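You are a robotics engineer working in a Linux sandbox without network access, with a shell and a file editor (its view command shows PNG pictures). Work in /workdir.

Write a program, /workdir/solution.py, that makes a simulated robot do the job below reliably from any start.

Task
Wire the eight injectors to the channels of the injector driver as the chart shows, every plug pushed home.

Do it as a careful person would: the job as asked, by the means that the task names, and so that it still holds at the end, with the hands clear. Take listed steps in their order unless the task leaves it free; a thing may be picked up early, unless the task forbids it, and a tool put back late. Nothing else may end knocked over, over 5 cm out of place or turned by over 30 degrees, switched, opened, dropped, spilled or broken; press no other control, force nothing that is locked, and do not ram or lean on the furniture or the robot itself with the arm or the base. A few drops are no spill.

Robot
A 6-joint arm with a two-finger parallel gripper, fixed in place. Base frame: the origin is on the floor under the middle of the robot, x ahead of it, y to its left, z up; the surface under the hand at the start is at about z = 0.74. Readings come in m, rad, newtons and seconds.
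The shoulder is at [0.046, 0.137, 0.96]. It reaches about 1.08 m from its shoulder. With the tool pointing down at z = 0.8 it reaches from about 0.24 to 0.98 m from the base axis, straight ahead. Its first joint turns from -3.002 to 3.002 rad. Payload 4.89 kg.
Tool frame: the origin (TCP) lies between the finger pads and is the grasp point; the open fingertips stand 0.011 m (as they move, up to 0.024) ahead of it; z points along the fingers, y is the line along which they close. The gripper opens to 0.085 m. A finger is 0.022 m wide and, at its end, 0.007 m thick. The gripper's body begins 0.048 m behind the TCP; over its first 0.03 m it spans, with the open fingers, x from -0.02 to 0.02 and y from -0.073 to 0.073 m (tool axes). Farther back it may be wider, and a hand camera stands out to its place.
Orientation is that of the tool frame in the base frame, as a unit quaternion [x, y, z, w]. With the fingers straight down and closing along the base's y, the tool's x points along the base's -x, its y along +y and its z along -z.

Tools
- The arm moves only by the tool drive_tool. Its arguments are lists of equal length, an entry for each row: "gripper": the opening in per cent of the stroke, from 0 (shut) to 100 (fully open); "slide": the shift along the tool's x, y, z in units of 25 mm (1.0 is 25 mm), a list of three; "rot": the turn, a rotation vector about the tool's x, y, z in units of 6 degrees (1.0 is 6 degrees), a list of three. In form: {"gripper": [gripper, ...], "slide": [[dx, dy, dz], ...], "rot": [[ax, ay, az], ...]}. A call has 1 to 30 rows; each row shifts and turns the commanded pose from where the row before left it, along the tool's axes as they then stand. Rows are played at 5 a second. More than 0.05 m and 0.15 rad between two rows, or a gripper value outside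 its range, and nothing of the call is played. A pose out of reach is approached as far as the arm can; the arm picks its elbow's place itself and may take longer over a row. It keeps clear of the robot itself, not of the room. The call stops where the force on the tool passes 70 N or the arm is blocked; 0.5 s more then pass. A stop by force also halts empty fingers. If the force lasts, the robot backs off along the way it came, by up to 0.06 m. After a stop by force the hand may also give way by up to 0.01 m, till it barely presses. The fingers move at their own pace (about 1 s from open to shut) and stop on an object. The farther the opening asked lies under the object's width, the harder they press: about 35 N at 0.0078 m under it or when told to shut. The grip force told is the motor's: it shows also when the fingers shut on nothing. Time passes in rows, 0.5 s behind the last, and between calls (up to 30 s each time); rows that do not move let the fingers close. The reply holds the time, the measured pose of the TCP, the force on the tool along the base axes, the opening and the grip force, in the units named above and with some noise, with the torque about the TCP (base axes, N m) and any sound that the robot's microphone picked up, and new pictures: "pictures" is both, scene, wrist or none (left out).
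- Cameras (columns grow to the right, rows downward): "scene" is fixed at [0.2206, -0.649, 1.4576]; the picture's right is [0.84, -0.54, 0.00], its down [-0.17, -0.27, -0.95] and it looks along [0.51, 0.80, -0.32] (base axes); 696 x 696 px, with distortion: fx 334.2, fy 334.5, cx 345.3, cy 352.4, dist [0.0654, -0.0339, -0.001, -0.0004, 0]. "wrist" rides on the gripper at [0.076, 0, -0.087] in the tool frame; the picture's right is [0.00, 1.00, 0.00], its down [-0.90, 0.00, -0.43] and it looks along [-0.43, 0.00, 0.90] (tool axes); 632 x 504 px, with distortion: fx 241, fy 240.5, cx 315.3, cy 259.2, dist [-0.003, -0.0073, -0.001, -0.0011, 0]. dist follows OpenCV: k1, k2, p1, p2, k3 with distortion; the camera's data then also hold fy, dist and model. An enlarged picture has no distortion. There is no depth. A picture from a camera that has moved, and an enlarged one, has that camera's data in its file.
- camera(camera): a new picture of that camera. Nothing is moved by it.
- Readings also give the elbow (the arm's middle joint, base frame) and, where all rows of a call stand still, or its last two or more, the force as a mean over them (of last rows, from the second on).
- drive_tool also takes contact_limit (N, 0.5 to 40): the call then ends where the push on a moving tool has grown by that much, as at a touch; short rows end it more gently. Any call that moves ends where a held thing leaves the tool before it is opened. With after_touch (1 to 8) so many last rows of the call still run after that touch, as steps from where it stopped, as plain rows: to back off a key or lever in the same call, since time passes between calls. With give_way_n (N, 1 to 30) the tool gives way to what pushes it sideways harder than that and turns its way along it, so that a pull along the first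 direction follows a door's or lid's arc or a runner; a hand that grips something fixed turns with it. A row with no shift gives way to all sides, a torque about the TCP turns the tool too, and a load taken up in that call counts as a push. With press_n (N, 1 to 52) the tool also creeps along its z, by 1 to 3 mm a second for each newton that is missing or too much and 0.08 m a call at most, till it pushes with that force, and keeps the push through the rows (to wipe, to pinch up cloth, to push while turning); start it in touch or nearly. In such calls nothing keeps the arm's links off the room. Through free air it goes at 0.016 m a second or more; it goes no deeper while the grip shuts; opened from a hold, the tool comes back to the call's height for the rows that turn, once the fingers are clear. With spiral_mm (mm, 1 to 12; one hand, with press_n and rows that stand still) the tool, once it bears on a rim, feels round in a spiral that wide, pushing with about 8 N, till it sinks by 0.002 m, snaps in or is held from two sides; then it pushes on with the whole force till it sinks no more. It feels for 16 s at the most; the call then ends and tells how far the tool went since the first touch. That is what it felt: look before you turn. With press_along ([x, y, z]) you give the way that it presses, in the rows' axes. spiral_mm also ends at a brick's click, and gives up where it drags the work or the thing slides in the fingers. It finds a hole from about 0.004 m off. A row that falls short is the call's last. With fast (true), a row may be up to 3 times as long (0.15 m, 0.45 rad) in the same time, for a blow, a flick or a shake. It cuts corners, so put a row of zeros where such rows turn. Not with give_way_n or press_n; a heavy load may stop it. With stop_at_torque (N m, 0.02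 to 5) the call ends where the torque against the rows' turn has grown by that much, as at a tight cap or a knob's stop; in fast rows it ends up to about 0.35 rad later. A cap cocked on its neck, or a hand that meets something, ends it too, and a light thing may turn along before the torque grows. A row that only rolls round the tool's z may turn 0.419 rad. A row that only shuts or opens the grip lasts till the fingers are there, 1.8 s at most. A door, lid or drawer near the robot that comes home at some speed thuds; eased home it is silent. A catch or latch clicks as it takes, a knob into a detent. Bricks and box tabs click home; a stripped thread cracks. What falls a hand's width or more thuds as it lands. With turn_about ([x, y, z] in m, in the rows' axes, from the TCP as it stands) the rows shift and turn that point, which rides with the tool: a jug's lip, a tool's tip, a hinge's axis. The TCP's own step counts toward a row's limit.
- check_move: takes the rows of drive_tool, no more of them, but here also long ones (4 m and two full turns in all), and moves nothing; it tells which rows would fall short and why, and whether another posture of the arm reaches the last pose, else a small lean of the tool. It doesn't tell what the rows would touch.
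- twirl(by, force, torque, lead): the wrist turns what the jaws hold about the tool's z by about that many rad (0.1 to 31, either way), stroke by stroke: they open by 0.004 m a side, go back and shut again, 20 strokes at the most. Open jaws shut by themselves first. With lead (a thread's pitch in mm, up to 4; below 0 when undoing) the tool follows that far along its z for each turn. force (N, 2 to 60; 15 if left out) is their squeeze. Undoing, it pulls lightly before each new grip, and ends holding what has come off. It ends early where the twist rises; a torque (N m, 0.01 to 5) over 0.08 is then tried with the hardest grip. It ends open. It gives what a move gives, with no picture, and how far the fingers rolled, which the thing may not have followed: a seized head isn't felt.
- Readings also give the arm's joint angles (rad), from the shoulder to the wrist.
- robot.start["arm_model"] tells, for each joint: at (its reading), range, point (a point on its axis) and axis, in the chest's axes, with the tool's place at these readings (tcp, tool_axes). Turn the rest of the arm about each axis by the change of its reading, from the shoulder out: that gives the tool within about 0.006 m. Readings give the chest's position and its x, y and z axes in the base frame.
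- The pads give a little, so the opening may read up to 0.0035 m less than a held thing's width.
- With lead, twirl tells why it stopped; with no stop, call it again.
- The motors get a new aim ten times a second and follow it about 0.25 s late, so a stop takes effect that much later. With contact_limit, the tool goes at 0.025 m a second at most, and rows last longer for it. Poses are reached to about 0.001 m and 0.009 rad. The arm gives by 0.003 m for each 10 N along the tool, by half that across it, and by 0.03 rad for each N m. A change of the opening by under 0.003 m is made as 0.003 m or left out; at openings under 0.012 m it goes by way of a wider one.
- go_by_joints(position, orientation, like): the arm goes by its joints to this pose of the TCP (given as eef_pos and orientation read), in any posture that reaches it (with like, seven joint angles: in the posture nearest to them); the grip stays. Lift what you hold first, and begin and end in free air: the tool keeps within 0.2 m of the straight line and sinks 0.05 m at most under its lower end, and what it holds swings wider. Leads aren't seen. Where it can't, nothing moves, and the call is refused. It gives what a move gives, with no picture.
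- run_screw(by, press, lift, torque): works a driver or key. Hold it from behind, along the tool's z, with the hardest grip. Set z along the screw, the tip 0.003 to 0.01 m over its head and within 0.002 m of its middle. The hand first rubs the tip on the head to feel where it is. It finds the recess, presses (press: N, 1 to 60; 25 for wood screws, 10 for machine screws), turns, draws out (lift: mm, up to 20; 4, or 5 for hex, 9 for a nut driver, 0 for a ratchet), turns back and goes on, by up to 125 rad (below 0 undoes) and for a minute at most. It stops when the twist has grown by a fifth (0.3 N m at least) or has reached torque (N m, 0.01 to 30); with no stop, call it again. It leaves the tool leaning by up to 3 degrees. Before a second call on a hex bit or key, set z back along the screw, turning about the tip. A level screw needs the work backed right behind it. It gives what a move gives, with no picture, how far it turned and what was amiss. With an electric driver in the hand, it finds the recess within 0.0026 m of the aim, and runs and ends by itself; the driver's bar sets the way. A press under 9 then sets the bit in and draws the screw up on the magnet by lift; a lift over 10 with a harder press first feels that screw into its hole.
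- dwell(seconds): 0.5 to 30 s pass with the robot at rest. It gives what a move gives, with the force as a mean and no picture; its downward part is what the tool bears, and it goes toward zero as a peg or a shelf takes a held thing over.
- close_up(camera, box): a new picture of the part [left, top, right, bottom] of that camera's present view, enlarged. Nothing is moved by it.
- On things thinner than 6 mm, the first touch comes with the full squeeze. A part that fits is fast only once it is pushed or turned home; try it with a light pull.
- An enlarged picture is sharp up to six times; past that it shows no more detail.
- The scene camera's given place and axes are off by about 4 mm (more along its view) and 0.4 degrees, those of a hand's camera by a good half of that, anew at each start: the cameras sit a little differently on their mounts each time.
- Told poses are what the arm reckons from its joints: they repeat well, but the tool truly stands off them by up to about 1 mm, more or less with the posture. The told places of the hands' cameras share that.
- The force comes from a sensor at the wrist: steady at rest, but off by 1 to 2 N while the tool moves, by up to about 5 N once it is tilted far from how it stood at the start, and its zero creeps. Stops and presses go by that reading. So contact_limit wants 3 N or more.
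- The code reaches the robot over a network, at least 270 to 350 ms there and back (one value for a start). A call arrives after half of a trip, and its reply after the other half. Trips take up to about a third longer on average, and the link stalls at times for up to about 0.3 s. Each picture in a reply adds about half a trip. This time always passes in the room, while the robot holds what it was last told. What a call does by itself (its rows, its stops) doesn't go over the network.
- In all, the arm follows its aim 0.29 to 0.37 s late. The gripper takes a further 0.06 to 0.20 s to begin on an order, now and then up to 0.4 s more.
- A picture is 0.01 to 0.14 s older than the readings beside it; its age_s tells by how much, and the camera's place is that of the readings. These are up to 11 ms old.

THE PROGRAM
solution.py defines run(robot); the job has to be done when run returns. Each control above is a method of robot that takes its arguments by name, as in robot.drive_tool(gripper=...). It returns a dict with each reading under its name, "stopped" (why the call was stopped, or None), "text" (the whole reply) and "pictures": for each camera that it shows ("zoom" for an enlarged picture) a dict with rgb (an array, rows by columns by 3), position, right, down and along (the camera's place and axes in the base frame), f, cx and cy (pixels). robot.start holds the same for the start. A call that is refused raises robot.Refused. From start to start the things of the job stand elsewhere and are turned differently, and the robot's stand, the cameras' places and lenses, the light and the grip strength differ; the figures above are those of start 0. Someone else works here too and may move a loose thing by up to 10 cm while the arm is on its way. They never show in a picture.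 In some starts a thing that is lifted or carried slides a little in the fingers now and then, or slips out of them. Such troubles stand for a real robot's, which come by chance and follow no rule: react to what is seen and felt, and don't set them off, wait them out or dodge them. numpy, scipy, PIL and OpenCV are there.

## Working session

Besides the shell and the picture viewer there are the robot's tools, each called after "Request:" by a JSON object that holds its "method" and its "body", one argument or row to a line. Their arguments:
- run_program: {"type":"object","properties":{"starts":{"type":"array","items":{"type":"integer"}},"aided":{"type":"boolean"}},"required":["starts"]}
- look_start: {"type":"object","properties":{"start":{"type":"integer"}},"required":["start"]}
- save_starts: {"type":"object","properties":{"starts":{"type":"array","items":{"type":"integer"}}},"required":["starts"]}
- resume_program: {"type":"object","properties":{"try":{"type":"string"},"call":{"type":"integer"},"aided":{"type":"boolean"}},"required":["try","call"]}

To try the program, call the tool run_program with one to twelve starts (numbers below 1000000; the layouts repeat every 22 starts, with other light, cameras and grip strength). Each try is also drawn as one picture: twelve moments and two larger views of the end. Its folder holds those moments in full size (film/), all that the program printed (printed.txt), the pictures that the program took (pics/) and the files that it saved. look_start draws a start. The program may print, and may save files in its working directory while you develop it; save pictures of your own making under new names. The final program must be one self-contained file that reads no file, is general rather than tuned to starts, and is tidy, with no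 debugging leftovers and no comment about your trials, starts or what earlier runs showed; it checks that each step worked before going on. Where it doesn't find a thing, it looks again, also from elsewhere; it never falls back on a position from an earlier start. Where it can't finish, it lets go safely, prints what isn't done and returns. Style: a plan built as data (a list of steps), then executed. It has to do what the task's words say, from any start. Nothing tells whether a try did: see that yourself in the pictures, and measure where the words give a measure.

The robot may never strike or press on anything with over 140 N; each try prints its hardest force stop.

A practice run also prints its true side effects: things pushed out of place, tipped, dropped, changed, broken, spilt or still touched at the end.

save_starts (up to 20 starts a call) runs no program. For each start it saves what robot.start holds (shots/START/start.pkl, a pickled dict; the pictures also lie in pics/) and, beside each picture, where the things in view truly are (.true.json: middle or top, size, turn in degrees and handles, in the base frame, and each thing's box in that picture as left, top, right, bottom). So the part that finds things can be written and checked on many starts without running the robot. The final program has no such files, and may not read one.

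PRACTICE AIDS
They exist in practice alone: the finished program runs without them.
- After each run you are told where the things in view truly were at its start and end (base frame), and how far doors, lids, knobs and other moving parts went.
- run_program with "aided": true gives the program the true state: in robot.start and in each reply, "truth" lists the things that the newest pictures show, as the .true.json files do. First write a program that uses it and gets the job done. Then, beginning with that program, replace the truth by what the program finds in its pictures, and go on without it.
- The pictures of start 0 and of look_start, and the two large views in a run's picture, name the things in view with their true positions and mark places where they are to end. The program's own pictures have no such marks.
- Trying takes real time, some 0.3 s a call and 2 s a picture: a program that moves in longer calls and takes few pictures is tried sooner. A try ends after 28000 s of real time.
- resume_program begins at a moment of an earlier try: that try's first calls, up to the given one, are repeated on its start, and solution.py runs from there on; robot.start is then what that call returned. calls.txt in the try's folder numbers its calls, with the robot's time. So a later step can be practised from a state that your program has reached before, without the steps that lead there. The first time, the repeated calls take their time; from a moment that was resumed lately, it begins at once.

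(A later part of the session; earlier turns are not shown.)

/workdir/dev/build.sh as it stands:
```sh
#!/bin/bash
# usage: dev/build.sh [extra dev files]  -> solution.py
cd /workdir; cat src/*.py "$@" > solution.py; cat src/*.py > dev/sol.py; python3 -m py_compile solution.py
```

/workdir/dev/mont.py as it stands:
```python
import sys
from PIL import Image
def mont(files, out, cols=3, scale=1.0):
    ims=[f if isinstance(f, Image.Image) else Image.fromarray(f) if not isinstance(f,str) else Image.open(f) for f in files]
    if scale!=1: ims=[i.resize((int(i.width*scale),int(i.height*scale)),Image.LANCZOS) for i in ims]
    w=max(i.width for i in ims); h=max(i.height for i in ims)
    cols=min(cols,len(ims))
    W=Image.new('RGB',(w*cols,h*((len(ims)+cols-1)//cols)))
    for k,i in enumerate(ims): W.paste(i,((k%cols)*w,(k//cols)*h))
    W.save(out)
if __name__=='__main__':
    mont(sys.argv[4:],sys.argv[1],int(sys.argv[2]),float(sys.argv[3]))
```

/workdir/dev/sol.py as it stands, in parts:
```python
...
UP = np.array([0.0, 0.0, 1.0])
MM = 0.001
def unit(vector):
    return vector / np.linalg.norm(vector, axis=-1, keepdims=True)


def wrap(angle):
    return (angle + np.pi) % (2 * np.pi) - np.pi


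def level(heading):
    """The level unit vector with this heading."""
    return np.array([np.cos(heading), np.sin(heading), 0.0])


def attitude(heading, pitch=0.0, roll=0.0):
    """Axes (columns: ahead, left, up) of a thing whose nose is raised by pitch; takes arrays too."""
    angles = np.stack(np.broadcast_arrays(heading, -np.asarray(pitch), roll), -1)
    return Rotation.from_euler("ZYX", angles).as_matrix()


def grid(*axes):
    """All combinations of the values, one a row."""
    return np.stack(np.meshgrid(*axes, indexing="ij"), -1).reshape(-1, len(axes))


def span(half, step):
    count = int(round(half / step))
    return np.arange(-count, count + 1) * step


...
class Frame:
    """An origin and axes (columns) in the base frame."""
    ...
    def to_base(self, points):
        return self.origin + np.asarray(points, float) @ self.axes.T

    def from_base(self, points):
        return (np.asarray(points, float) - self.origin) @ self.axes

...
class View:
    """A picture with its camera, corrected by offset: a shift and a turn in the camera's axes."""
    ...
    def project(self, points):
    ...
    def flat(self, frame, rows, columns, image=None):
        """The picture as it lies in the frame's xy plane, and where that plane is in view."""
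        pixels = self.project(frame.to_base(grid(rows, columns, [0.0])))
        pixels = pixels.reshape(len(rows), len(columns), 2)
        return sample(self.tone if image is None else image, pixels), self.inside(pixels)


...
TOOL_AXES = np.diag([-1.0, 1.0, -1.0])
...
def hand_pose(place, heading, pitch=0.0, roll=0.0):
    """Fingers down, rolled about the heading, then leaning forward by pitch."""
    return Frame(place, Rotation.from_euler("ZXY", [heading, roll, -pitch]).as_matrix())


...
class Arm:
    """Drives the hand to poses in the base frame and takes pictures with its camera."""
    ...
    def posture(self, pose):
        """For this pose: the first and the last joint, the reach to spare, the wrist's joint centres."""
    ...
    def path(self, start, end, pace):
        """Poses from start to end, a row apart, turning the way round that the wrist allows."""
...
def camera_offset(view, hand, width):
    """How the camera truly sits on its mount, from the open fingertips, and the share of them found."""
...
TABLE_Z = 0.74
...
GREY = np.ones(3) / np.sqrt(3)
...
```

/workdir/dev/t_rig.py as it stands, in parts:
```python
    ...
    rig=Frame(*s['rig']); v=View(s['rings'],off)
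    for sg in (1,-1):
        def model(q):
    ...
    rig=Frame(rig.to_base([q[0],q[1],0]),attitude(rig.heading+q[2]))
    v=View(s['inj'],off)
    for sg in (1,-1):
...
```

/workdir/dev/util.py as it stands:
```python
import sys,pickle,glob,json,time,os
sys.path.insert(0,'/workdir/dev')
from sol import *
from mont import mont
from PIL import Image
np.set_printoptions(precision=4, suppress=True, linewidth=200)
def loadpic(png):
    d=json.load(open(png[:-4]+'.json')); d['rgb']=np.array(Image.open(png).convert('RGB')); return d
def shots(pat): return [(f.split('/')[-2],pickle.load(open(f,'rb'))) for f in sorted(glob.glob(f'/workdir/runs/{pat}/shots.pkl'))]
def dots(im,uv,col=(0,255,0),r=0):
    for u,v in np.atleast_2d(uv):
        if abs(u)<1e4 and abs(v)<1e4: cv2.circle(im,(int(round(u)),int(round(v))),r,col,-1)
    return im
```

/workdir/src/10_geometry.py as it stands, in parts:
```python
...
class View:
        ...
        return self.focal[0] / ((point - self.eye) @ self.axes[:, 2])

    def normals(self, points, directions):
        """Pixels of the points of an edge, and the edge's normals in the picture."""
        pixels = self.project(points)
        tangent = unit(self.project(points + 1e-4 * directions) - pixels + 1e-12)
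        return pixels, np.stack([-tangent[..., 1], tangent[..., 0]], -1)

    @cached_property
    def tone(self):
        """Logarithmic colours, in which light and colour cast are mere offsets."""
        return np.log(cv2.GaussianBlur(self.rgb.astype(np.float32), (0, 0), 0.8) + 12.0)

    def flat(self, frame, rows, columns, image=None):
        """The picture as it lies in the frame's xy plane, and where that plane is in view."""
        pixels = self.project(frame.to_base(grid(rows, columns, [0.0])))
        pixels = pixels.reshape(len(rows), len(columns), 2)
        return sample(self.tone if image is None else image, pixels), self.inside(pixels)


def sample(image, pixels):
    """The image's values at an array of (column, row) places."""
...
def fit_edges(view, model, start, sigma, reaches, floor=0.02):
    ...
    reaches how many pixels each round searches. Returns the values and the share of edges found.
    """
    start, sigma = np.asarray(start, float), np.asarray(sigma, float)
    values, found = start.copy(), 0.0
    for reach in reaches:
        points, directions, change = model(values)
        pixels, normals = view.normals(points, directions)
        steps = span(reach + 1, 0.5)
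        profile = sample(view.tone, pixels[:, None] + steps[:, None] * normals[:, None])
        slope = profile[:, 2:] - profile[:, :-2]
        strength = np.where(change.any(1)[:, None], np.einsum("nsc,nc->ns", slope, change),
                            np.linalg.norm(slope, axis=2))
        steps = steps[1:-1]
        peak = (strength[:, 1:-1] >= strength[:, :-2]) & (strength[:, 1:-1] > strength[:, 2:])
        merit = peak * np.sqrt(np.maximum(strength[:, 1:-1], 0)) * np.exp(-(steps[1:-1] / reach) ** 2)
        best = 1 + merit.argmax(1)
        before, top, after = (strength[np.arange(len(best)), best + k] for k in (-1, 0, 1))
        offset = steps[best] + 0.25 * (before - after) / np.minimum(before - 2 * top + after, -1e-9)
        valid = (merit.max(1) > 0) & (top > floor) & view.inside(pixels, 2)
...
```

```bash
cd /workdir && python3 - <<'E'
s=open('src/10_geometry.py').read()
s=s.replace('''    @cached_property
    def tone(self):
        """Logarithmic colours, in which light and colour cast are mere offsets."""
        return np.log(cv2.GaussianBlur(self.rgb.astype(np.float32), (0, 0), 0.8) + 12.0)
''','''    @cached_property
    def smooth(self):
        return cv2.GaussianBlur(self.rgb.astype(np.float32), (0, 0), 0.8) + 12.0

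    @cached_property
    def tone(self):
        """Logarithmic colours, in which light and colour cast are mere offsets."""
        return np.log(self.smooth)
''')
s=s.replace('''        profile = sample(view.tone, pixels[:, None] + steps[:, None] * normals[:, None])
        slope = profile[:, 2:] - profile[:, :-2]
''','''        profile = sample(view.smooth, pixels[:, None] + steps[:, None] * normals[:, None])
        slope = (profile[:, 2:] - profile[:, :-2]) / profile.mean(1, keepdims=True)
''')
open('src/10_geometry.py','w').write(s)
E
dev/build.sh; sed -i 's/for sg in (1,-1):/for sg in (-1,):/; 0,/inj/s///' dev/t_rig.py; git init -q . 2>/dev/null; python3 - <<'E'
s=open('/workdir/dev/t_rig.py').read()
i=s.rfind('for sg in (-1,)'); s=s[:i]+s[i:].replace('(-1,)','(1,)'); s=s.replace("s['']","s['inj']")
open('/workdir/dev/t_rig.py','w').write(s)
E
python3 dev/t_rig.py; python3 dev/t_fing.py | head -5; ls runs/007_start0 runs/007_start0/pics runs/006_start0 | head -70; cat dev/exp_common.py | head -60
```

```text
009_start10 -1 [0.5 0.2 1.3] 0.9 | [ 0.65 -2.66 -1.03  5.5   8.74] [ 0.99 -0.03] 1.0
    inj 1 [-1.08 -0.13 -0.86  7.13  4.69  5.74  3.1 ] [-0.03 -0.01] 1.0
009_start13 -1 [ 0.2  0.3 -5.7] 1.0 | [ 1.82  0.94 -1.23  5.6   8.61] [-1.93  0.06] 1.0
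    inj 1 [-1.36 -0.01 -1.08  7.23  4.86  5.58  2.93] [0.02 0.06] 1.0
009_start3 -1 [2.1 0.5 0.1] 0.92 | [ 1.83 -3.   -0.78  5.5   8.76] [-0.99 -0.1 ] 1.0
    inj 1 [-1.06  0.   -0.64  7.12  4.67  5.75  3.1 ] [-0.03 -0.1 ] 1.0
009_start4 -1 [1.8 1.5 0.3] 0.92 | [ 2.34  4.2  -1.22  5.55  8.71] [3.11 0.02] 1.0
    inj 1 [-1.31  0.06 -1.43  7.17  4.76  5.68  3.05] [-0.05  0.03] 1.0
009_start7 -1 [-0.2  1.7  2.4] 0.89 | [ 3.22 -3.94 -1.23  5.61  8.64] [ 0.06 -0.03] 1.0
    inj 1 [-1.39  0.15 -1.03  7.24  4.85  5.62  3.01] [-0.01 -0.  ] 1.0
009_start10 [0.47 0.25 1.33] [ 0.06  0.01 -0.2 ] [-0.08 -0.   -0.37 -0.1 ] 0.9 0.09
009_start13 [ 0.17  0.28 -5.75] [0.07 0.1  0.04] [-0.01  0.   -0.4  -0.1 ] 1.0 0.09
009_start3 [2.08 0.54 0.08] [ 0.04 -0.05 -0.3 ] [-0.09  0.   -0.36 -0.1 ] 0.92 0.09
009_start4 [1.86 1.5  0.3 ] [-0.02 -0.01 -0.41] [-0.03  0.   -0.4  -0.07] 0.92 0.09
009_start7 [-0.23  1.67  2.41] [-0.01 -0.01 -0.04] [ 0.   -0.   -0.44 -0.08] 0.89 0.09
runs/006_start0:
calls.txt
film
film.png
pics
printed.txt
shots.pkl
solution.py

runs/007_start0:
calls.txt
film
film.png
pics
printed.txt
shots.pkl
solution.py

runs/007_start0/pics:
000_scene.json
000_scene.png
000_wrist.json
000_wrist.png
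039_wrist.json
039_wrist.png
040_zoom.json
040_zoom.png
060_wrist.json
060_wrist.png
061_zoom.json
061_zoom.png
086_wrist.json
086_wrist.png
087_zoom.json
087_zoom.png
up = np.array([0, 0, 1.])
def H(y): return np.array([np.cos(np.radians(y)), np.sin(np.radians(y)), 0])
hd = 44.95; c = np.array([0.6403, 0.3702, 0.74])
def W(x, y, z): return c + H(hd)*x + H(hd + 90)*y + up*z
F = np.array([H(hd), H(hd + 90), up])
STD = ('t','eef_pos','orientation','force','mean force','ft_torque','width','grip_force','joint angles','elbow','chest position','chest axes',"joints allow a turn about the tool's z of",'stopped')
class X(Arm):
    shots = {}
    def rep(a, name):
        r = a.last
        print(name, 't', r['t'], 'pos', np.round(F @ (np.array(r['eef_pos']) - c)*1000, 1), 'err', np.round(F @ a.err()[0], 1), 'F', np.round(F @ np.array(r.get('mean force', r['force'])), 1), 'w', r['width'], (r['stopped'] or '')[:50], [l for l in r['text'].split('\n') if l.split(':')[0] not in STD and not l.startswith('stopped')])
    def snap(a, name, P, half=53):
        a.shots[name] = a.r.camera(camera='wrist')['pictures']['wrist']
        u, v = project(a.shots[name], P)[0]
        a.shots[name + 'z'] = a.r.close_up(camera='wrist', box=[int(u - half), int(v - half*.8), int(u + half), int(v + half*.8)])['pictures']['zoom']
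    def at(a): return np.array(a.last['eef_pos'])
    def exact(a, p, R=None, n=3):
        a.move(p if R is not None else a.p + p - a.at(), R, hold=1)
        for i in range(n):
            e = p - a.at()
            if np.abs(e).max() < 0.00025: break
            a.move(a.p + e, hold=1)
```

```bash
cd /workdir && rm -rf .git && python3 - <<'E'
import sys; sys.path.insert(0,'dev')
from util import *
s=shots('007*')[0][1]; print(s.keys()); s5=shots('005*')[0][1]; print(s5.keys())
mont([s['frontz']['rgb'],s5['backz1']['rgb']],'pics/a.png',2,1)
E
```

```text
dict_keys(['front', 'frontz', 'in', 'inz', 'again', 'againz'])
dict_keys(['top', 'topz0', 'topz1', 'side', 'sidez0', 'sidez1', 'front', 'frontz0', 'frontz1', 'back', 'backz0', 'backz1'])
```

View /workdir/pics/a.png

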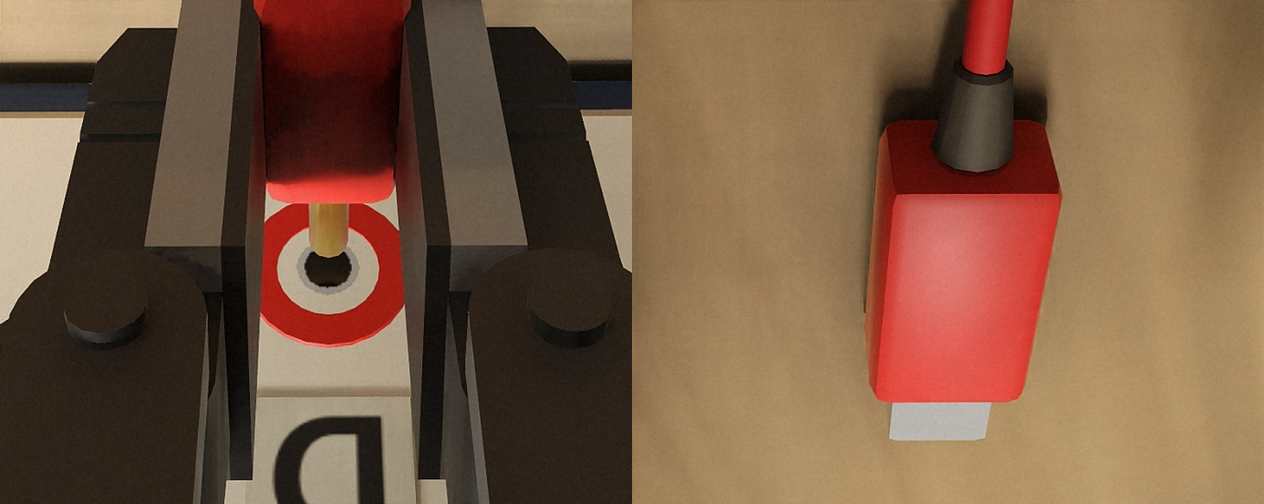

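```bash
cd /workdir && ls shots/3/pics; python3 - <<'E'
import sys; sys.path.insert(0,'dev')
from util import *
s=shots('009*')[0][1]; print(s['truth'][:3] if s['truth'] else None)
for k in range(22):
    T={}
    for f in glob.glob(f'shots/{k}/pics/*.true.json'):
        d=json.load(open(f)); d=d if isinstance(d,list) else d['things']
        for t in d: T[t['name']]=t
    print(k,len(T),[n for n in ('orange','purple','black') if n+' pin plug' in T], end='; ')
print(T['red pin plug'])
E
```

```text
000_scene.json
000_scene.png
000_scene.true.json
000_wrist.json
000_wrist.png
000_wrist.true.json
[{'name': 'red injector lead', 'centre': [0.555, -0.06, 0.744], 'corners': [[0.597, -0.003, 0.746], [0.483, -0.097, 0.746], [0.502, -0.135, 0.746], [0.615, -0.021, 0.743]], 'top_z': 0.746}, {'name': 'red pin plug', 'centre': [0.46, -0.109, 0.746], 'size': [0.013, 0.013, 0.056], 'yaw': 116.0, 'tilt': 90, 'foot_top_z': [0.74, 0.753]}, {'name': 'red flat plug', 'centre': [0.481, -0.145, 0.746], 'size': [0.017, 0.013, 0.05], 'yaw': 116.0, 'tilt': 90, 'foot_top_z': [0.74, 0.753]}]
0 16 []; 1 16 []; 2 16 []; 3 16 []; 4 16 []; 5 16 []; 6 16 []; 7 16 []; 8 16 []; 9 16 []; 10 16 []; 11 16 []; 12 16 []; 13 16 []; 14 16 []; 15 16 []; 16 16 []; 17 16 []; 18 16 []; 19 16 []; 20 16 []; 21 16 []; {'name': 'red pin plug', 'centre': [0.34, 0.232, 0.746], 'size': [0.013, 0.013, 0.056], 'yaw': -165.0, 'tilt': 90, 'foot_top_z': [0.74, 0.753], 'box': [189, 495, 203, 508]}
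```

```bash
cd /workdir && python3 - <<'E'
import sys; sys.path.insert(0,'dev')
from util import *
S=shots('009*')
for n,s in S:
    off,f=camera_offset(View(s['fingers']),Frame(*s['fingers_pose']),s['width'])
    rig=Frame(*s['rig'])
    for side,sg in (('left',1),('right',-1)):
        v=View(s[side],off)
        px=v.project(rig.to_base(grid(np.linspace(-.15,.1,20),sg*np.linspace(.23,.36,10),[0])))
        wood=np.median(sample(v.tone,px),0)
        print(n,side,'wood',(np.exp(wood)-12).round(),end=' ')
        if side=='left':
            print('driver',(np.median(sample(v.tone,v.project(rig.to_base(grid([.005,.03],np.linspace(.08,.18,10),[.064])))),0)-wood).round(2),end='')
        print()
        for t in s['truth']:
            if 'flat plug' in t['name']:
                p=np.array(t['centre']); 
                if sg*rig.from_base(p)[1]<0: continue
                d=level(np.radians(t['yaw']+90))
                c=sample(v.tone,v.project(np.array([p+[0,0,.007],p+d*.021+[0,0,.003],p-d*.02+[0,0,.003]])))-wood
                print('   ',t['name'][:6],c.round(2).tolist().__repr__()[:0],*c.round(2))
s=S[1][1]; v=View(s['right']); wood=np.median(v.tone[50:130,100:500].reshape(-1,3),0)
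for nm,(u,w) in dict(orange=(478,199),purple=(340,344),black=(338,403)).items(): print(nm,(v.tone[w,u]-wood).round(2))
s=S[3][1]; v=View(s['right']); wood=np.median(v.tone[50:130,100:500].reshape(-1,3),0)
for nm,(u,w) in dict(orange=(452,221),purple=(364,347),black=(331,415)).items(): print(nm,(v.tone[w,u]-wood).round(2))
E
```

```text
009_start10 left wood [121.  90.  58.] driver [0.46 0.62 0.86]
    red fl  [ 0.45 -0.04  0.24] [0.28 0.46 0.78] [-0.53 -0.44 -0.25]
    blue f  [-0.43  0.04  0.84] [0.2  0.38 0.71] [-0.93 -0.84 -0.6 ]
    yellow  [ 0.56  0.59 -0.73] [0.24 0.42 0.73] [-0.71 -0.63 -0.46]
    green   [-0.52  0.43  0.18] [0.23 0.48 0.74] [-0.64 -0.48 -0.34]
009_start10 right wood [159. 120.  82.] 
    white   [0.28 0.44 0.69] [-0.19 -0.01  0.27] [-0.9  -0.78 -0.59]
009_start13 left wood [113.  81.  50.] driver [0.47 0.64 0.87]
    red fl  [ 0.38 -0.41 -0.17] [0.16 0.34 0.65] [-0.67 -0.58 -0.43]
    blue f  [-0.77 -0.07  0.87] [0.12 0.31 0.63] [-0.79 -0.68 -0.48]
    yellow  [ 0.57  0.61 -0.76] [0.17 0.37 0.68] [-0.78 -0.73 -0.67]
    green   [-0.72  0.38 -0.02] [0.24 0.43 0.73] [-0.64 -0.57 -0.54]
009_start13 right wood [134.  97.  62.] 
    white   [0.48 0.67 0.95] [0.01 0.2  0.5 ] [-0.72 -0.61 -0.44]
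009_start3 left wood [135. 110.  81.] driver [0.38 0.54 0.74]
    red fl  [ 0.39 -0.17  0.07] [0.15 0.31 0.59] [-0.4  -0.32 -0.17]
    blue f  [-0.49  0.    0.75] [0.19 0.37 0.65] [-0.91 -0.82 -0.64]
    yellow  [ 0.46  0.47 -0.94] [0.13 0.31 0.58] [-0.83 -0.78 -0.73]
    green   [-0.88  0.28 -0.13] [0.12 0.3  0.58] [-1.   -0.82 -0.87]
009_start3 right wood [160. 133. 101.] 
    white   [0.32 0.48 0.7 ] [-0.12  0.04  0.3 ] [-0.81 -0.72 -0.55]
009_start4 left wood [107.  96.  71.] driver [0.47 0.62 0.83]
    red fl  [ 0.43 -0.11  0.15] [0.21 0.37 0.67] [-0.52 -0.45 -0.31]
    blue f  [-0.67 -0.02  0.82] [0.13 0.31 0.6 ] [-0.78 -0.69 -0.53]
    yellow  [ 0.53  0.54 -0.81] [0.2  0.37 0.65] [-0.59 -0.56 -0.51]
    green   [-0.74  0.37 -0.02] [0.24 0.41 0.68] [-0.42 -0.37 -0.31]
009_start4 right wood [140. 125.  97.] 
    white   [0.44 0.61 0.84] [0.03 0.21 0.47] [-0.75 -0.66 -0.5 ]
009_start7 left wood [119.  97.  69.] driver [0.38 0.54 0.73]
    red fl  [ 0.37 -0.24 -0.01] [0.18 0.36 0.65] [-0.51 -0.43 -0.32]
    blue f  [-0.96 -0.23  0.66] [0.12 0.31 0.58] [-1.1  -1.   -0.82]
    yellow  [ 0.48  0.51 -0.83] [0.11 0.29 0.57] [-0.65 -0.6  -0.55]
    green   [-0.84  0.28 -0.11] [0.14 0.32 0.59] [-0.45 -0.39 -0.4 ]
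009_start7 right wood [135. 112.  81.] 
    white   [0.34 0.5  0.74] [-0.13  0.04  0.32] [-0.82 -0.72 -0.51]
orange [ 0.28 -0.21 -0.88]
purple [-0.17 -0.51  0.57]
black [-0.93 -0.78 -0.48]
orange [ 0.25 -0.21 -0.87]
purple [-0.14 -0.48  0.51]
black [-0.88 -0.75 -0.47]
```

```bash
cd /workdir && cat > src/40_plugs.py <<'E'
# --------------------------------------------------------------------------- plugs
# A plug's frame lies in the middle of its shoulder, with x along the contact.

LEADS = {"red": (0.85, 0.13, 0.11), "blue": (0.13, 0.32, 0.78), "yellow": (0.97, 0.80, 0.10),
         "green": (0.13, 0.62, 0.22), "white": (0.92, 0.92, 0.90), "orange": (0.92, 0.42, 0.08),
         "purple": (0.52, 0.22, 0.70), "black": (0.13, 0.13, 0.14)}
MATERIALS = {"wood": (0.62, 0.50, 0.37), "brass": (0.85, 0.68, 0.28), "steel": (0.66, 0.66, 0.68), **LEADS}
BODY_LENGTH, BOOT_LENGTH, CORD_LENGTH = 0.030, 0.010, 0.34


@dataclass(frozen=True)
class Shape:
    kind: str
    width: float
    height: float
    contact: tuple
    metal: str


PIN = Shape("pin", 0.013, 0.013, (0.016, 0.004, 0.004), "brass")
FLAT = Shape("flat", 0.017, 0.013, (0.010, 0.011, 0.006), "steel")
FLAT_ON_EDGE = Shape("flat", 0.013, 0.017, (0.010, 0.006, 0.011), "steel")
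SHAPES = {"pin": PIN, "flat": FLAT}


@dataclass
class Plug:
    colour: str
    shape: Shape
    frame: Frame
    score: float

    @property
    def middle(self):
        return self.frame.to_base([-BODY_LENGTH / 2, 0, 0])


class Palette:
    """Tells how much a pixel is like each material, given the tone of the bare table."""

    LOW, STEP, COUNT = np.log(12.0), 0.05, 64

    def __init__(self, wood_tone):
        light = (np.exp(wood_tone) - 12) / MATERIALS["wood"]
        levels = self.LOW + self.STEP * (np.arange(self.COUNT, dtype=np.float32) + 0.5)
        metric = (np.eye(3) - np.outer(GREY, GREY)) / 0.09 + np.outer(GREY, GREY) / 0.25
        cells = (grid(levels, levels, levels) @ metric).astype(np.float32)
        likeness = {}
        for name, albedo in MATERIALS.items():
            shades = {"wood": (0.3, 1.4), "white": (0.6, 1.4), "steel": (0.6, 1.3)}.get(name, (0.4, 1.3))
            glosses = {"wood": (0, 0.012), "black": (0, 0.015, 0.04)}.get(name, (0, 0.015, 0.04, 0.08, 0.14))
            shade, gloss = grid(np.geomspace(*shades, 6), glosses).T[..., None]
            colours = np.minimum(light * shade * (np.power(albedo, 2.2) + gloss) ** (1 / 2.2), 255)
            looks = (np.log(colours + 12) @ metric).astype(np.float32)
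            cost = (np.sum(looks ** 2, 1) - 2 * cells @ looks.T).min(1) + np.sum(cells ** 2, 1)
            likeness[name] = np.exp(-cost / 2)
        self.tables = {name: value / (value + 0.02 + (name != "wood") * likeness["wood"])
                       for name, value in likeness.items()}

    def paint(self, view):
        """A map of the view for each material."""
        r, g, b = np.moveaxis(np.clip((view.tone - self.LOW) / self.STEP, 0, self.COUNT - 1).astype(int), -1, 0)
        cells = (r * self.COUNT + g) * self.COUNT + b
        return {name: table[cells] for name, table in self.tables.items()}


E
dev/build.sh; cat > dev/t_pal.py <<'E'
from util import *
S=shots('009*')
ims=[]
for k,side in ((0,'left'),(1,'right'),(2,'left'),(3,'right')):
    n,s=S[k]; rig=Frame(*s['rig']); v=View(s['rings'])
    v=View(s['over'])
    wood=np.median(sample(v.tone,v.project(rig.to_base(grid(np.linspace(-.15,-.03,10),np.linspace(-.15,.15,20),[0])))),0)
    t=time.time(); pal=Palette(wood); t1=time.time(); v=View(s[side]); M=pal.paint(v); print(n,np.exp(wood)-12,t1-t,time.time()-t1)
    out=np.zeros(v.rgb.shape)+ (1-M['wood'][...,None])*np.array([0,90,90])
    names=[m for m in M if m!='wood']; A=np.stack([M[m] for m in names]); b=A.argmax(0); a=A.max(0)[...,None]
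    cols=np.array([MATERIALS[m] if m!='black' else (1,.6,.8) for m in names])*255
    out=out*(1-a)+a*cols[b]
    ims.append(out.astype(np.uint8))
mont(ims,'pics/a.png',2,1)
E
python3 dev/t_pal.py
```

```text
009_start10 [161.0095 122.5491  84.4028] 0.49927258491516113 0.009931087493896484
009_start13 [132.4088  96.5373  61.0394] 0.4590744972229004 0.00871896743774414
009_start3 [161.6846 135.6186 100.8242] 0.4206681251525879 0.011210441589355469
009_start4 [142.9869 129.9384  99.3133] 0.38112783432006836 0.008646488189697266
```

View /workdir/pics/a.png

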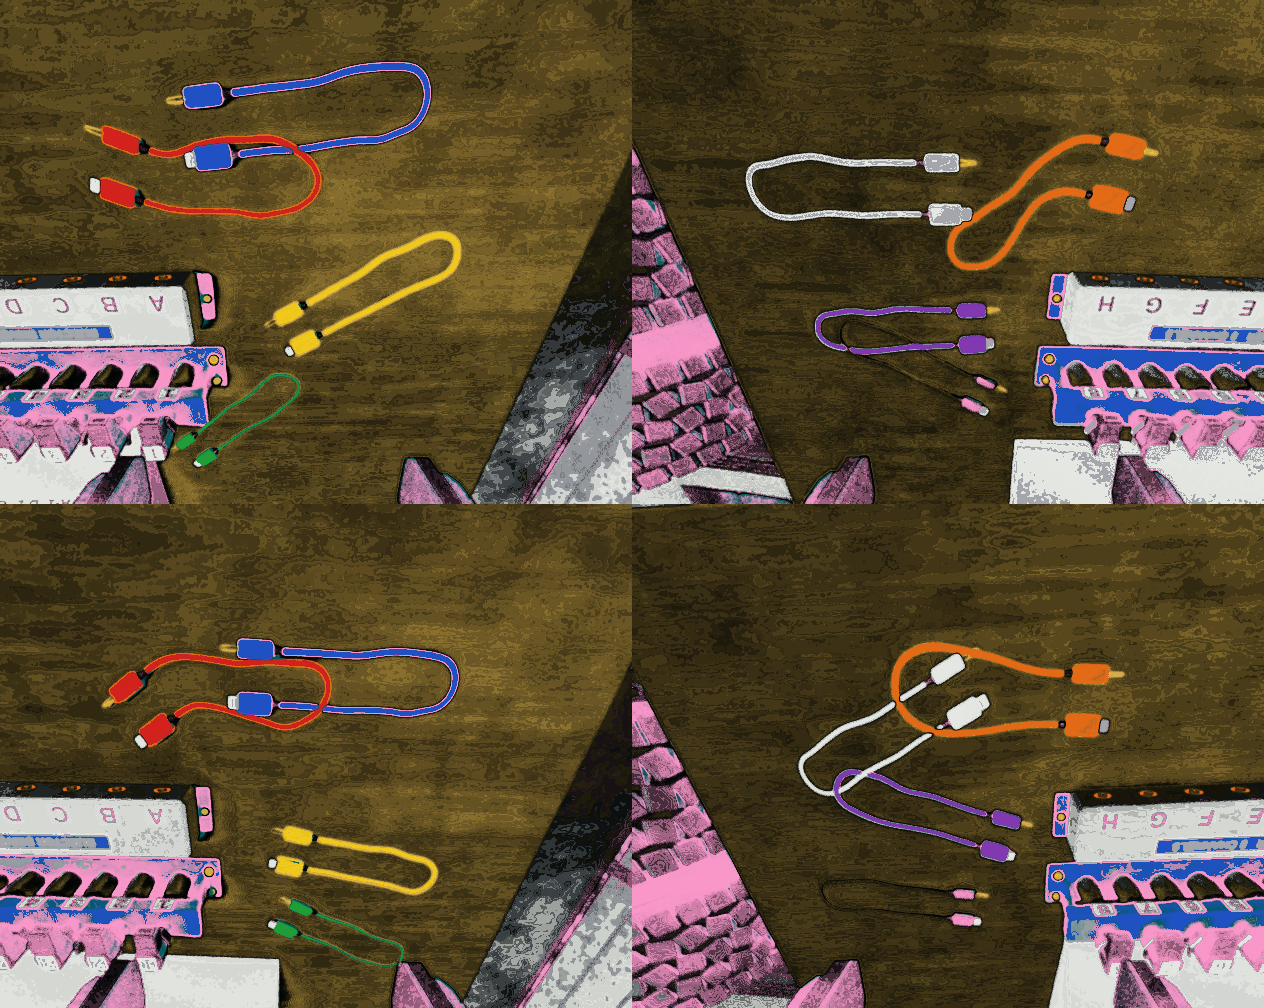

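```bash
cd /workdir && python3 - <<'E'
s=open('src/40_plugs.py').read()
s=s.replace('''            shades = {"wood": (0.3, 1.4), "white": (0.6, 1.4), "steel": (0.6, 1.3)}.get(name, (0.4, 1.3))
            glosses = {"wood": (0, 0.012), "black": (0, 0.015, 0.04)}.get(name, (0, 0.015, 0.04, 0.08, 0.14))
            shade, gloss = grid(np.geomspace(*shades, 6), glosses).T[..., None]
''','''            darkest = {"wood": 0.5, "white": 0.6, "steel": 0.6}.get(name, 0.4)
            shine = {"wood": 0.012, "brass": 0.012, "black": 0.05}.get(name, 0.14)
            shade, gloss = grid(np.geomspace(darkest, 1.35, 7), shine * np.linspace(0, 1, 5) ** 2).T[..., None]
''')
s+='''def plug_zones(shape):
    """Where a picture of the plug should show what, in its frame."""
    side, top, (length, wide, thick) = shape.width / 2, shape.height / 2, shape.contact
    rim = np.vstack([grid(np.linspace(-0.027, -0.003, 5), [-side - 0.002, side + 0.002]),
                     grid([-0.033], [-side + MM, side - MM]), grid([0.003], [-side + MM, side - MM])])
    return {"body": grid(np.linspace(-0.028, -0.002, 6), [-side + 0.0018, 0, side - 0.0018], [top]),
            "rim above": np.column_stack([rim, np.full(len(rim), top - MM)]),
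            "rim below": np.column_stack([rim, np.full(len(rim), -top + MM)]),
            "contact": grid(length - np.array([0.001, 0.003, 0.005]), [-wide / 3, wide / 3], [thick / 2]),
            "beyond": grid([0.008], [-0.0045, 0.0045], [0.003]) if shape is PIN else grid([0.014], [0, 0], [0.003]),
            "boot": grid([-0.039, -0.037, -0.035], [0], [0.002]),
            "cord": grid([-0.047, -0.044], [0], [0]),
            "around": grid([-0.04, -0.015, 0.01], [-0.02, 0.02], [-top])}


def likeness(view, maps, colour, shape, origins, axes):
    """For each of these frames, how well the picture shows such a plug there (0 to 1)."""
    zones = plug_zones(shape)

    def seen(zone, material):
        return sample(maps[material], view.project(origins[:, None] + zones[zone] @ axes.transpose(0, 2, 1)))

    rim = 1 - np.minimum(seen("rim above", colour), seen("rim below", colour)).mean(1)
    trim = (0.35 * seen("contact", shape.metal).mean(1) + 0.15 * (1 - seen("beyond", "steel").mean(1))
            + 0.35 * seen("boot", "black").mean(1) + 0.15 * seen("cord", colour).mean(1))
    table = np.minimum(2.5 * seen("around", "wood").mean(1), 1)
    return seen("body", colour).mean(1) * rim * (0.3 + 0.7 * trim) * (0.4 + 0.6 * table)


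def find_plugs(view, maps, colour, centre, radius, allowed):
    """The plugs of this colour that lie on the table near centre, the likeliest first."""
    step = 0.0015
    axis = span(radius, step)
    plane = Frame([*centre[:2], TABLE_Z + 0.011], np.eye(3))
    paint, seen = view.flat(plane, axis, axis, maps[colour])
    places = plane.to_base(grid(axis, axis, [0.0])).reshape(len(axis), len(axis), 3)
    mass = cv2.GaussianBlur(paint * seen, (0, 0), 0.004 / step) - cv2.GaussianBlur(paint, (0, 0), 0.014 / step)
    peaks = (mass > 0.18) & (mass == ndimage.maximum_filter(mass, 9))
    seeds = places[peaks][np.argsort(-mass[peaks])]
    plugs = []
    for seed in seeds[allowed(seeds)][:10]:
        fits = []
        for shape in (PIN, FLAT, FLAT_ON_EDGE):
            poses = np.array([[*seed[:2], 0.0]])
            for reach, sway, turn, keep in ((span(0.008, 0.004), [0], span(175, 10), 4),
                                            (span(0.003, 0.0015), span(0.003, 0.001), span(8, 4), 1),
                                            (span(0.001, 0.0005), span(0.001, 0.0005), span(3, 1), 1)):
                moves = grid(reach, sway, np.radians(turn))
                headings = (poses[:, 2:] + moves[:, 2]).ravel()
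                axes = attitude(headings)
                shifts = np.einsum("nij,nj->ni", axes[:, :, :2], np.tile(moves[:, :2], (len(poses), 1)))
                middles = np.repeat(poses * [1, 1, 0], len(moves), 0) + shifts + (TABLE_Z + shape.height / 2) * UP
                origins = middles + BODY_LENGTH / 2 * axes[:, :, 0]
                scores = likeness(view, maps, colour, shape, origins, axes)
                best = np.argsort(-scores)[:keep]
                poses = np.column_stack([middles[best, :2], headings[best]])
            fits.append(Plug(colour, shape, Frame(origins[best[0]], axes[best[0]]), float(scores[best[0]])))
        plugs.append(max(fits, key=lambda plug: plug.score))
    plugs.sort(key=lambda plug: -plug.score)
    return [plug for k, plug in enumerate(plugs)
            if all(np.linalg.norm(plug.middle - other.middle) > 0.012 for other in plugs[:k])]


'''
open('src/40_plugs.py','w').write(s)
E
dev/build.sh; cat > dev/t_det.py <<'E'
from util import *
S=shots('009*')
ims=[]
for n,s in S:
    off,f=camera_offset(View(s['fingers']),Frame(*s['fingers_pose']),s['width'])
    rig=Frame(*s['rig']); v=View(s['over'])
    wood=np.median(sample(v.tone,v.project(rig.to_base(grid(np.linspace(-.15,-.03,10),np.linspace(-.15,.15,20),[0])))),0)
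    pal=Palette(wood); T={t['name']:t for t in s['truth']}
    def allowed(P):
        L=rig.from_base(P); return ~((L[:,0]>0)&(np.abs(L[:,1])<.21))&(L[:,0]<.23)
    for side,sg in (('left',1),('right',-1)):
        v=View(s[side],off); M=pal.paint(v); t=time.time(); print(n,side)
        for c in LEADS:
            P=find_plugs(v,M,c,rig.to_base([0,sg*.28,0]),.24,allowed); line=''
            for p in P[:4]:
                if p.score<.15: continue
                tr=T.get(f'{c} {p.shape.kind} plug'); e=''
                if tr:
                    d=p.frame.from_base(tr['centre'])-[(p.shape.contact[0]-.04)/2,0,0]
                    e=f"({d[0]*1e3:.1f},{d[1]*1e3:.1f},{np.degrees(wrap(np.radians(tr['yaw']+90)-p.frame.heading)):.0f})"
                line+=f"  {'edge' if p.shape is FLAT_ON_EDGE else p.shape.kind} {p.score:.2f}{e}"
            if line: print('   ',c,line)
        print('   t',round(time.time()-t,1))
E
python3 dev/t_det.py
```

```text
009_start10 left
    red   flat 0.74(0.6,-0.7,0)  pin 0.70(1.8,-0.4,0)  pin 0.28(-43.2,42.0,174)  edge 0.25(124.6,32.8,-20)
    blue   flat 0.94(-0.6,-0.6,-1)  pin 0.82(0.3,-1.8,2)  flat 0.25(-41.5,1.1,-180)  pin 0.25(-153.6,89.9,161)
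    yellow   flat 0.59(-3.1,42.2,1)  flat 0.58(-0.2,-0.9,-1)  pin 0.52(-47.3,39.9,-178)  pin 0.47(76.9,-42.8,-1)
    orange   edge 0.39  pin 0.37  flat 0.34  pin 0.32
    black   edge 0.27  edge 0.25  edge 0.16
   t 1.6
009_start10 right
    yellow   pin 0.27(666.2,72.3,-140)  pin 0.27(-646.5,-83.8,41)  pin 0.26(597.6,159.7,-132)  pin 0.22(548.5,68.9,-137)
    white   flat 0.92(1.6,0.2,0)  pin 0.85(1.6,-0.0,0)  edge 0.22(-24.1,-175.6,-93)  edge 0.20(128.5,-16.0,-7)
    orange   pin 0.63  flat 0.60  pin 0.42  pin 0.41
    purple   flat 0.82  pin 0.81  edge 0.27  edge 0.23
    black   edge 0.54  edge 0.50  pin 0.43  edge 0.19
   t 1.4
009_start13 left
    red   flat 0.73(0.2,-1.4,1)  pin 0.68(0.7,-1.3,0)  edge 0.35(-42.2,2.0,-180)  pin 0.33(-48.8,3.9,179)
    blue   flat 0.89(-0.3,-0.3,2)  pin 0.69(0.6,-0.7,1)  flat 0.27(-43.2,-0.2,-180)  edge 0.26(-66.7,-40.6,-179)
    yellow   pin 0.55(-48.8,36.5,-178)  pin 0.54(-46.2,-0.1,176)  pin 0.51(-152.4,38.9,-180)  pin 0.51(-7.1,1.5,-180)
    green   pin 0.50(2.1,0.7,2)  edge 0.20(-18.8,-46.8,-178)
    white   pin 0.21(29.4,-578.0,108)  pin 0.20(-312.4,491.2,-35)
    orange   edge 0.29  edge 0.29  pin 0.28  edge 0.26
    black   flat 0.27  pin 0.16
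   t 1.3
009_start13 right
    yellow   pin 0.18(317.8,-418.7,138)
    white   flat 0.85(-0.7,0.5,0)  pin 0.82(-0.2,0.2,0)  edge 0.33(50.0,0.2,-2)  edge 0.32(-83.8,-1.8,-177)
    orange   pin 0.64  flat 0.55  pin 0.38  pin 0.37
    purple   flat 0.84  pin 0.78  edge 0.41  edge 0.36
    black   edge 0.54  edge 0.51  edge 0.49  pin 0.39
   t 1.3
009_start3 left
    red   flat 0.72(-1.6,-0.4,1)  pin 0.68(1.5,-0.8,-1)  pin 0.26(-153.0,-78.6,-127)  edge 0.26(82.7,48.5,53)
    blue   flat 0.92(-1.2,-1.0,1)  pin 0.80(-0.5,-1.6,1)  edge 0.25(-101.1,-0.3,180)  edge 0.25(-153.0,-66.7,-170)
    yellow   flat 0.63(-0.5,-1.0,3)  pin 0.56(-6.6,1.5,-180)  pin 0.51(-45.0,42.6,178)  pin 0.50(-46.9,-0.1,-180)
    green   flat 0.66(-0.9,-0.2,1)  pin 0.58(-0.9,0.8,4)  pin 0.16(-46.7,1.9,173)
    white   pin 0.17(344.0,-208.5,140)  pin 0.16(55.5,548.1,-79)
    orange   edge 0.40  flat 0.39  pin 0.35  pin 0.35
    black   edge 0.22  edge 0.16
   t 1.5
009_start3 right
    yellow   flat 0.26(584.6,-100.1,171)  pin 0.24(666.5,-105.9,167)  flat 0.22(581.5,-143.6,171)  pin 0.21(641.1,-48.2,172)
    white   flat 0.89(1.9,0.3,0)  pin 0.81(2.5,1.2,-2)  edge 0.24(-37.7,42.3,175)  pin 0.20(19.2,180.9,72)
    orange   flat 0.72  pin 0.64  pin 0.39  pin 0.39
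    purple   flat 0.83  pin 0.80  edge 0.32  edge 0.29
    black   edge 0.61  edge 0.52  edge 0.47  edge 0.47
   t 1.4
009_start4 left
    red   flat 0.78(-0.4,-0.5,2)  pin 0.72(-0.9,-0.3,2)  pin 0.25(70.6,-41.4,0)  pin 0.23(-46.9,3.4,176)
    blue   flat 0.91(-0.7,1.0,-1)  pin 0.66(0.2,0.6,-1)  pin 0.38(46.5,116.6,-177)  pin 0.27(-146.0,103.1,153)
    yellow   flat 0.59(-0.4,1.0,2)  flat 0.59(-0.4,31.1,-1)  pin 0.47(140.6,-16.0,7)  pin 0.47(-62.4,27.6,-179)
    green   flat 0.75(0.5,2.8,-1)  pin 0.52(0.3,2.0,-1)  pin 0.23(49.6,170.6,75)  pin 0.21(-140.5,15.8,168)
    white   pin 0.19(-498.8,224.2,15)
    orange   edge 0.37  pin 0.35
    purple   edge 0.21
    black   edge 0.57  flat 0.54  edge 0.53  pin 0.31
   t 1.4
009_start4 right
    white   flat 0.81(0.6,-1.1,1)  pin 0.70(-0.5,0.3,0)  edge 0.33(129.1,-11.3,-4)  edge 0.24(143.9,88.2,35)
    orange   flat 0.70  pin 0.65  edge 0.40  pin 0.37
    purple   flat 0.86  pin 0.77  edge 0.30  edge 0.27
    black   edge 0.58  edge 0.53  edge 0.51  edge 0.50
   t 1.1
009_start7 left
    red   flat 0.72(0.4,-0.3,-1)  pin 0.64(-1.1,-0.5,2)  pin 0.31(-47.9,2.3,-180)  pin 0.26(81.9,1.1,-1)
    blue   flat 0.94(-1.5,0.7,0)  edge 0.67(-9.1,23.6,-10)  pin 0.31(36.7,-173.7,-71)  pin 0.30(-145.1,35.9,-178)
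    yellow   flat 0.56(1.0,0.6,0)  flat 0.54(-2.0,43.7,1)  pin 0.51(-47.7,40.3,177)  pin 0.49(90.4,-6.1,-8)
    green   edge 0.69(-2.1,3.7,1)  edge 0.53(-4.9,46.8,3)  edge 0.15(-41.5,-45.8,179)
    white   pin 0.20(-27.0,-518.1,98)  pin 0.15(-507.0,-94.1,33)
    orange   flat 0.36  edge 0.35  pin 0.25  pin 0.21
    purple   pin 0.24
    black   flat 0.35  edge 0.34  pin 0.25  pin 0.24
   t 1.3
009_start7 right
    yellow   edge 0.16(483.3,-100.4,165)  pin 0.16(-343.4,294.7,-21)
    white   flat 0.91(1.4,-0.5,-1)  pin 0.86(1.1,0.2,1)  edge 0.22(-73.1,-157.7,-112)  edge 0.21(51.4,-1.3,-2)
    orange   flat 0.65  pin 0.55  pin 0.47  pin 0.40
    purple   flat 0.84  pin 0.67  edge 0.32  edge 0.25
    black   edge 0.53  edge 0.52  pin 0.46  edge 0.45
   t 1.1
```

```bash
cd /workdir && python3 - <<'E'
import sys; sys.path.insert(0,'dev')
from util import *
S=shots('009*')
mont([S[0][1]['chart']['rgb'][::-1,::-1],S[3][1]['chart']['rgb'][::-1,::-1]],'pics/a.png',2,1)
E
```

```text
(no output)
```

View /workdir/pics/a.png

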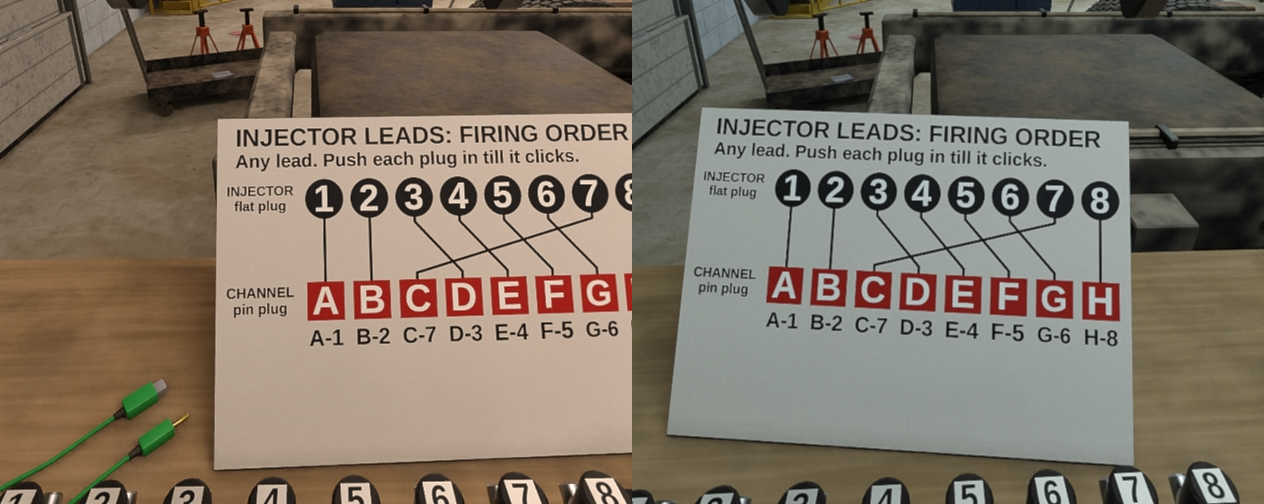

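```bash
cd /workdir && python3 - <<'E'
import sys; sys.path.insert(0,'dev')
from util import *
S=shots('009*')
s=S[3][1]; off,f=camera_offset(View(s['fingers']),Frame(*s['fingers_pose']),s['width']); v=View(s['chart'],off); rig=Frame(*s['rig'])
def ray(u,w):
    u,w=631-(u-632),503-w
    return v.axes@np.r_[(np.array([u,w])-v.centre)/v.focal,1]
def hit(u,w,o,n):
    r=ray(u,w); return v.eye+r*((o-v.eye)@n)/(r@n)
BL,BR=hit(668,434,UP*.741,UP),hit(1134,465,UP*.741,UP); print(rig.from_base(BL),rig.from_base(BR),np.linalg.norm(BR-BL))
ex=unit(BR-BL); back=np.cross(UP,ex)
for lean in (10,15,20,25,30,35):
    up=np.cos(np.radians(lean))*UP+np.sin(np.radians(lean))*back; n=np.cross(ex,up)
    L=lambda u,w:((hit(u,w,BL,n)-BL)@np.c_[ex,up]*1e3).round(1)
    print(lean,L(701,108),L(1128,122),'A',L(784,285),'H',L(1100,302),'1',L(793,187),'8',L(1100,199),'stubs',L(874,264),L(1055,222))
E
```

```text
[0.2448 0.2577 0.001 ] [ 0.2243 -0.1651  0.001 ] 0.4233069667408075
10 [ 62.6 313.9] [386.4 313.9] A [118.8 162.6] H [379.4 161.7] 1 [131.3 251.3] 8 [371.5 251.7] stubs [195.1 186.3] [338.6 230.7]
15 [ 45.9 307.2] [395.8 307.3] A [112.7 153.2] H [383.8 152.3] 1 [122.5 242.1] 8 [377.9 242.5] stubs [191.6 176.6] [342.6 221.1]
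20 [ 29.8 303.1] [404.8 303.2] A [107.3 145.9] H [387.7 145. ] 1 [114.3 235.2] 8 [384.  235.6] stubs [188.5 169. ] [346.3 213.8]
25 [ 14.  301.3] [413.7 301.4] A [102.3 140.2] H [391.3 139.3] 1 [106.5 230.5] 8 [389.8 230.9] stubs [185.6 163.3] [349.8 208.6]
30 [ -1.7 301.9] [422.6 302. ] A [ 97.6 136. ] H [394.7 135.1] 1 [ 98.9 227.6] 8 [395.4 228. ] stubs [182.8 159.1] [353.1 205.1]
35 [-17.7 304.8] [431.6 304.8] A [ 93.2 133. ] H [397.9 132.1] 1 [ 91.4 226.5] 8 [400.8 227. ] stubs [180.2 156.3] [356.4 203.2]
```

```bash
cd /workdir
cat > dev/t10.py <<'E'


def run(robot):
    arm = Arm(robot); deg = np.radians
    a = arm.pose
    for az in (-60, 0, 45, 80):
      for z in (0.77, 0.87, 1.0, 1.15, 1.3):
        line = ''
        for rho in (0.28, 0.33, 0.38, 0.43, 0.48):
            b = hand_pose(rho*level(deg(az)) + z*UP + [0.06, 0, 0], deg(az))
            m = hand_pose(0.6*level(deg(az)) + 0.95*UP + [0.06, 0, 0], deg(az))
            pairs = [(a, m), (m, b)]
            t = robot.check_move(gripper=[100]*2, slide=[(TOOL_AXES @ p.from_base(q.origin) / 0.025).tolist() for p, q in pairs],
                rot=[(TOOL_AXES @ Rotation.from_matrix(p.axes.T @ q.axes).as_rotvec(degrees=True) / 6).tolist() for p, q in pairs])['text']
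            j = arm.posture(b)[3][2] - arm.shoulder; d = np.linalg.norm(j)
            q2 = np.arctan2(np.hypot(*j[:2]), j[2]) - np.arccos((.425**2 + d*d - .392**2)/(2*.425*d))
            line += f" {q2:5.2f}/{d:.2f}:" + ('body' if 'body' in t else 'X   ' if 'short' in t else 'ok  ')
        print(az, z, line)
E
dev/build.sh dev/t10.py
```

```text
(no output)
```

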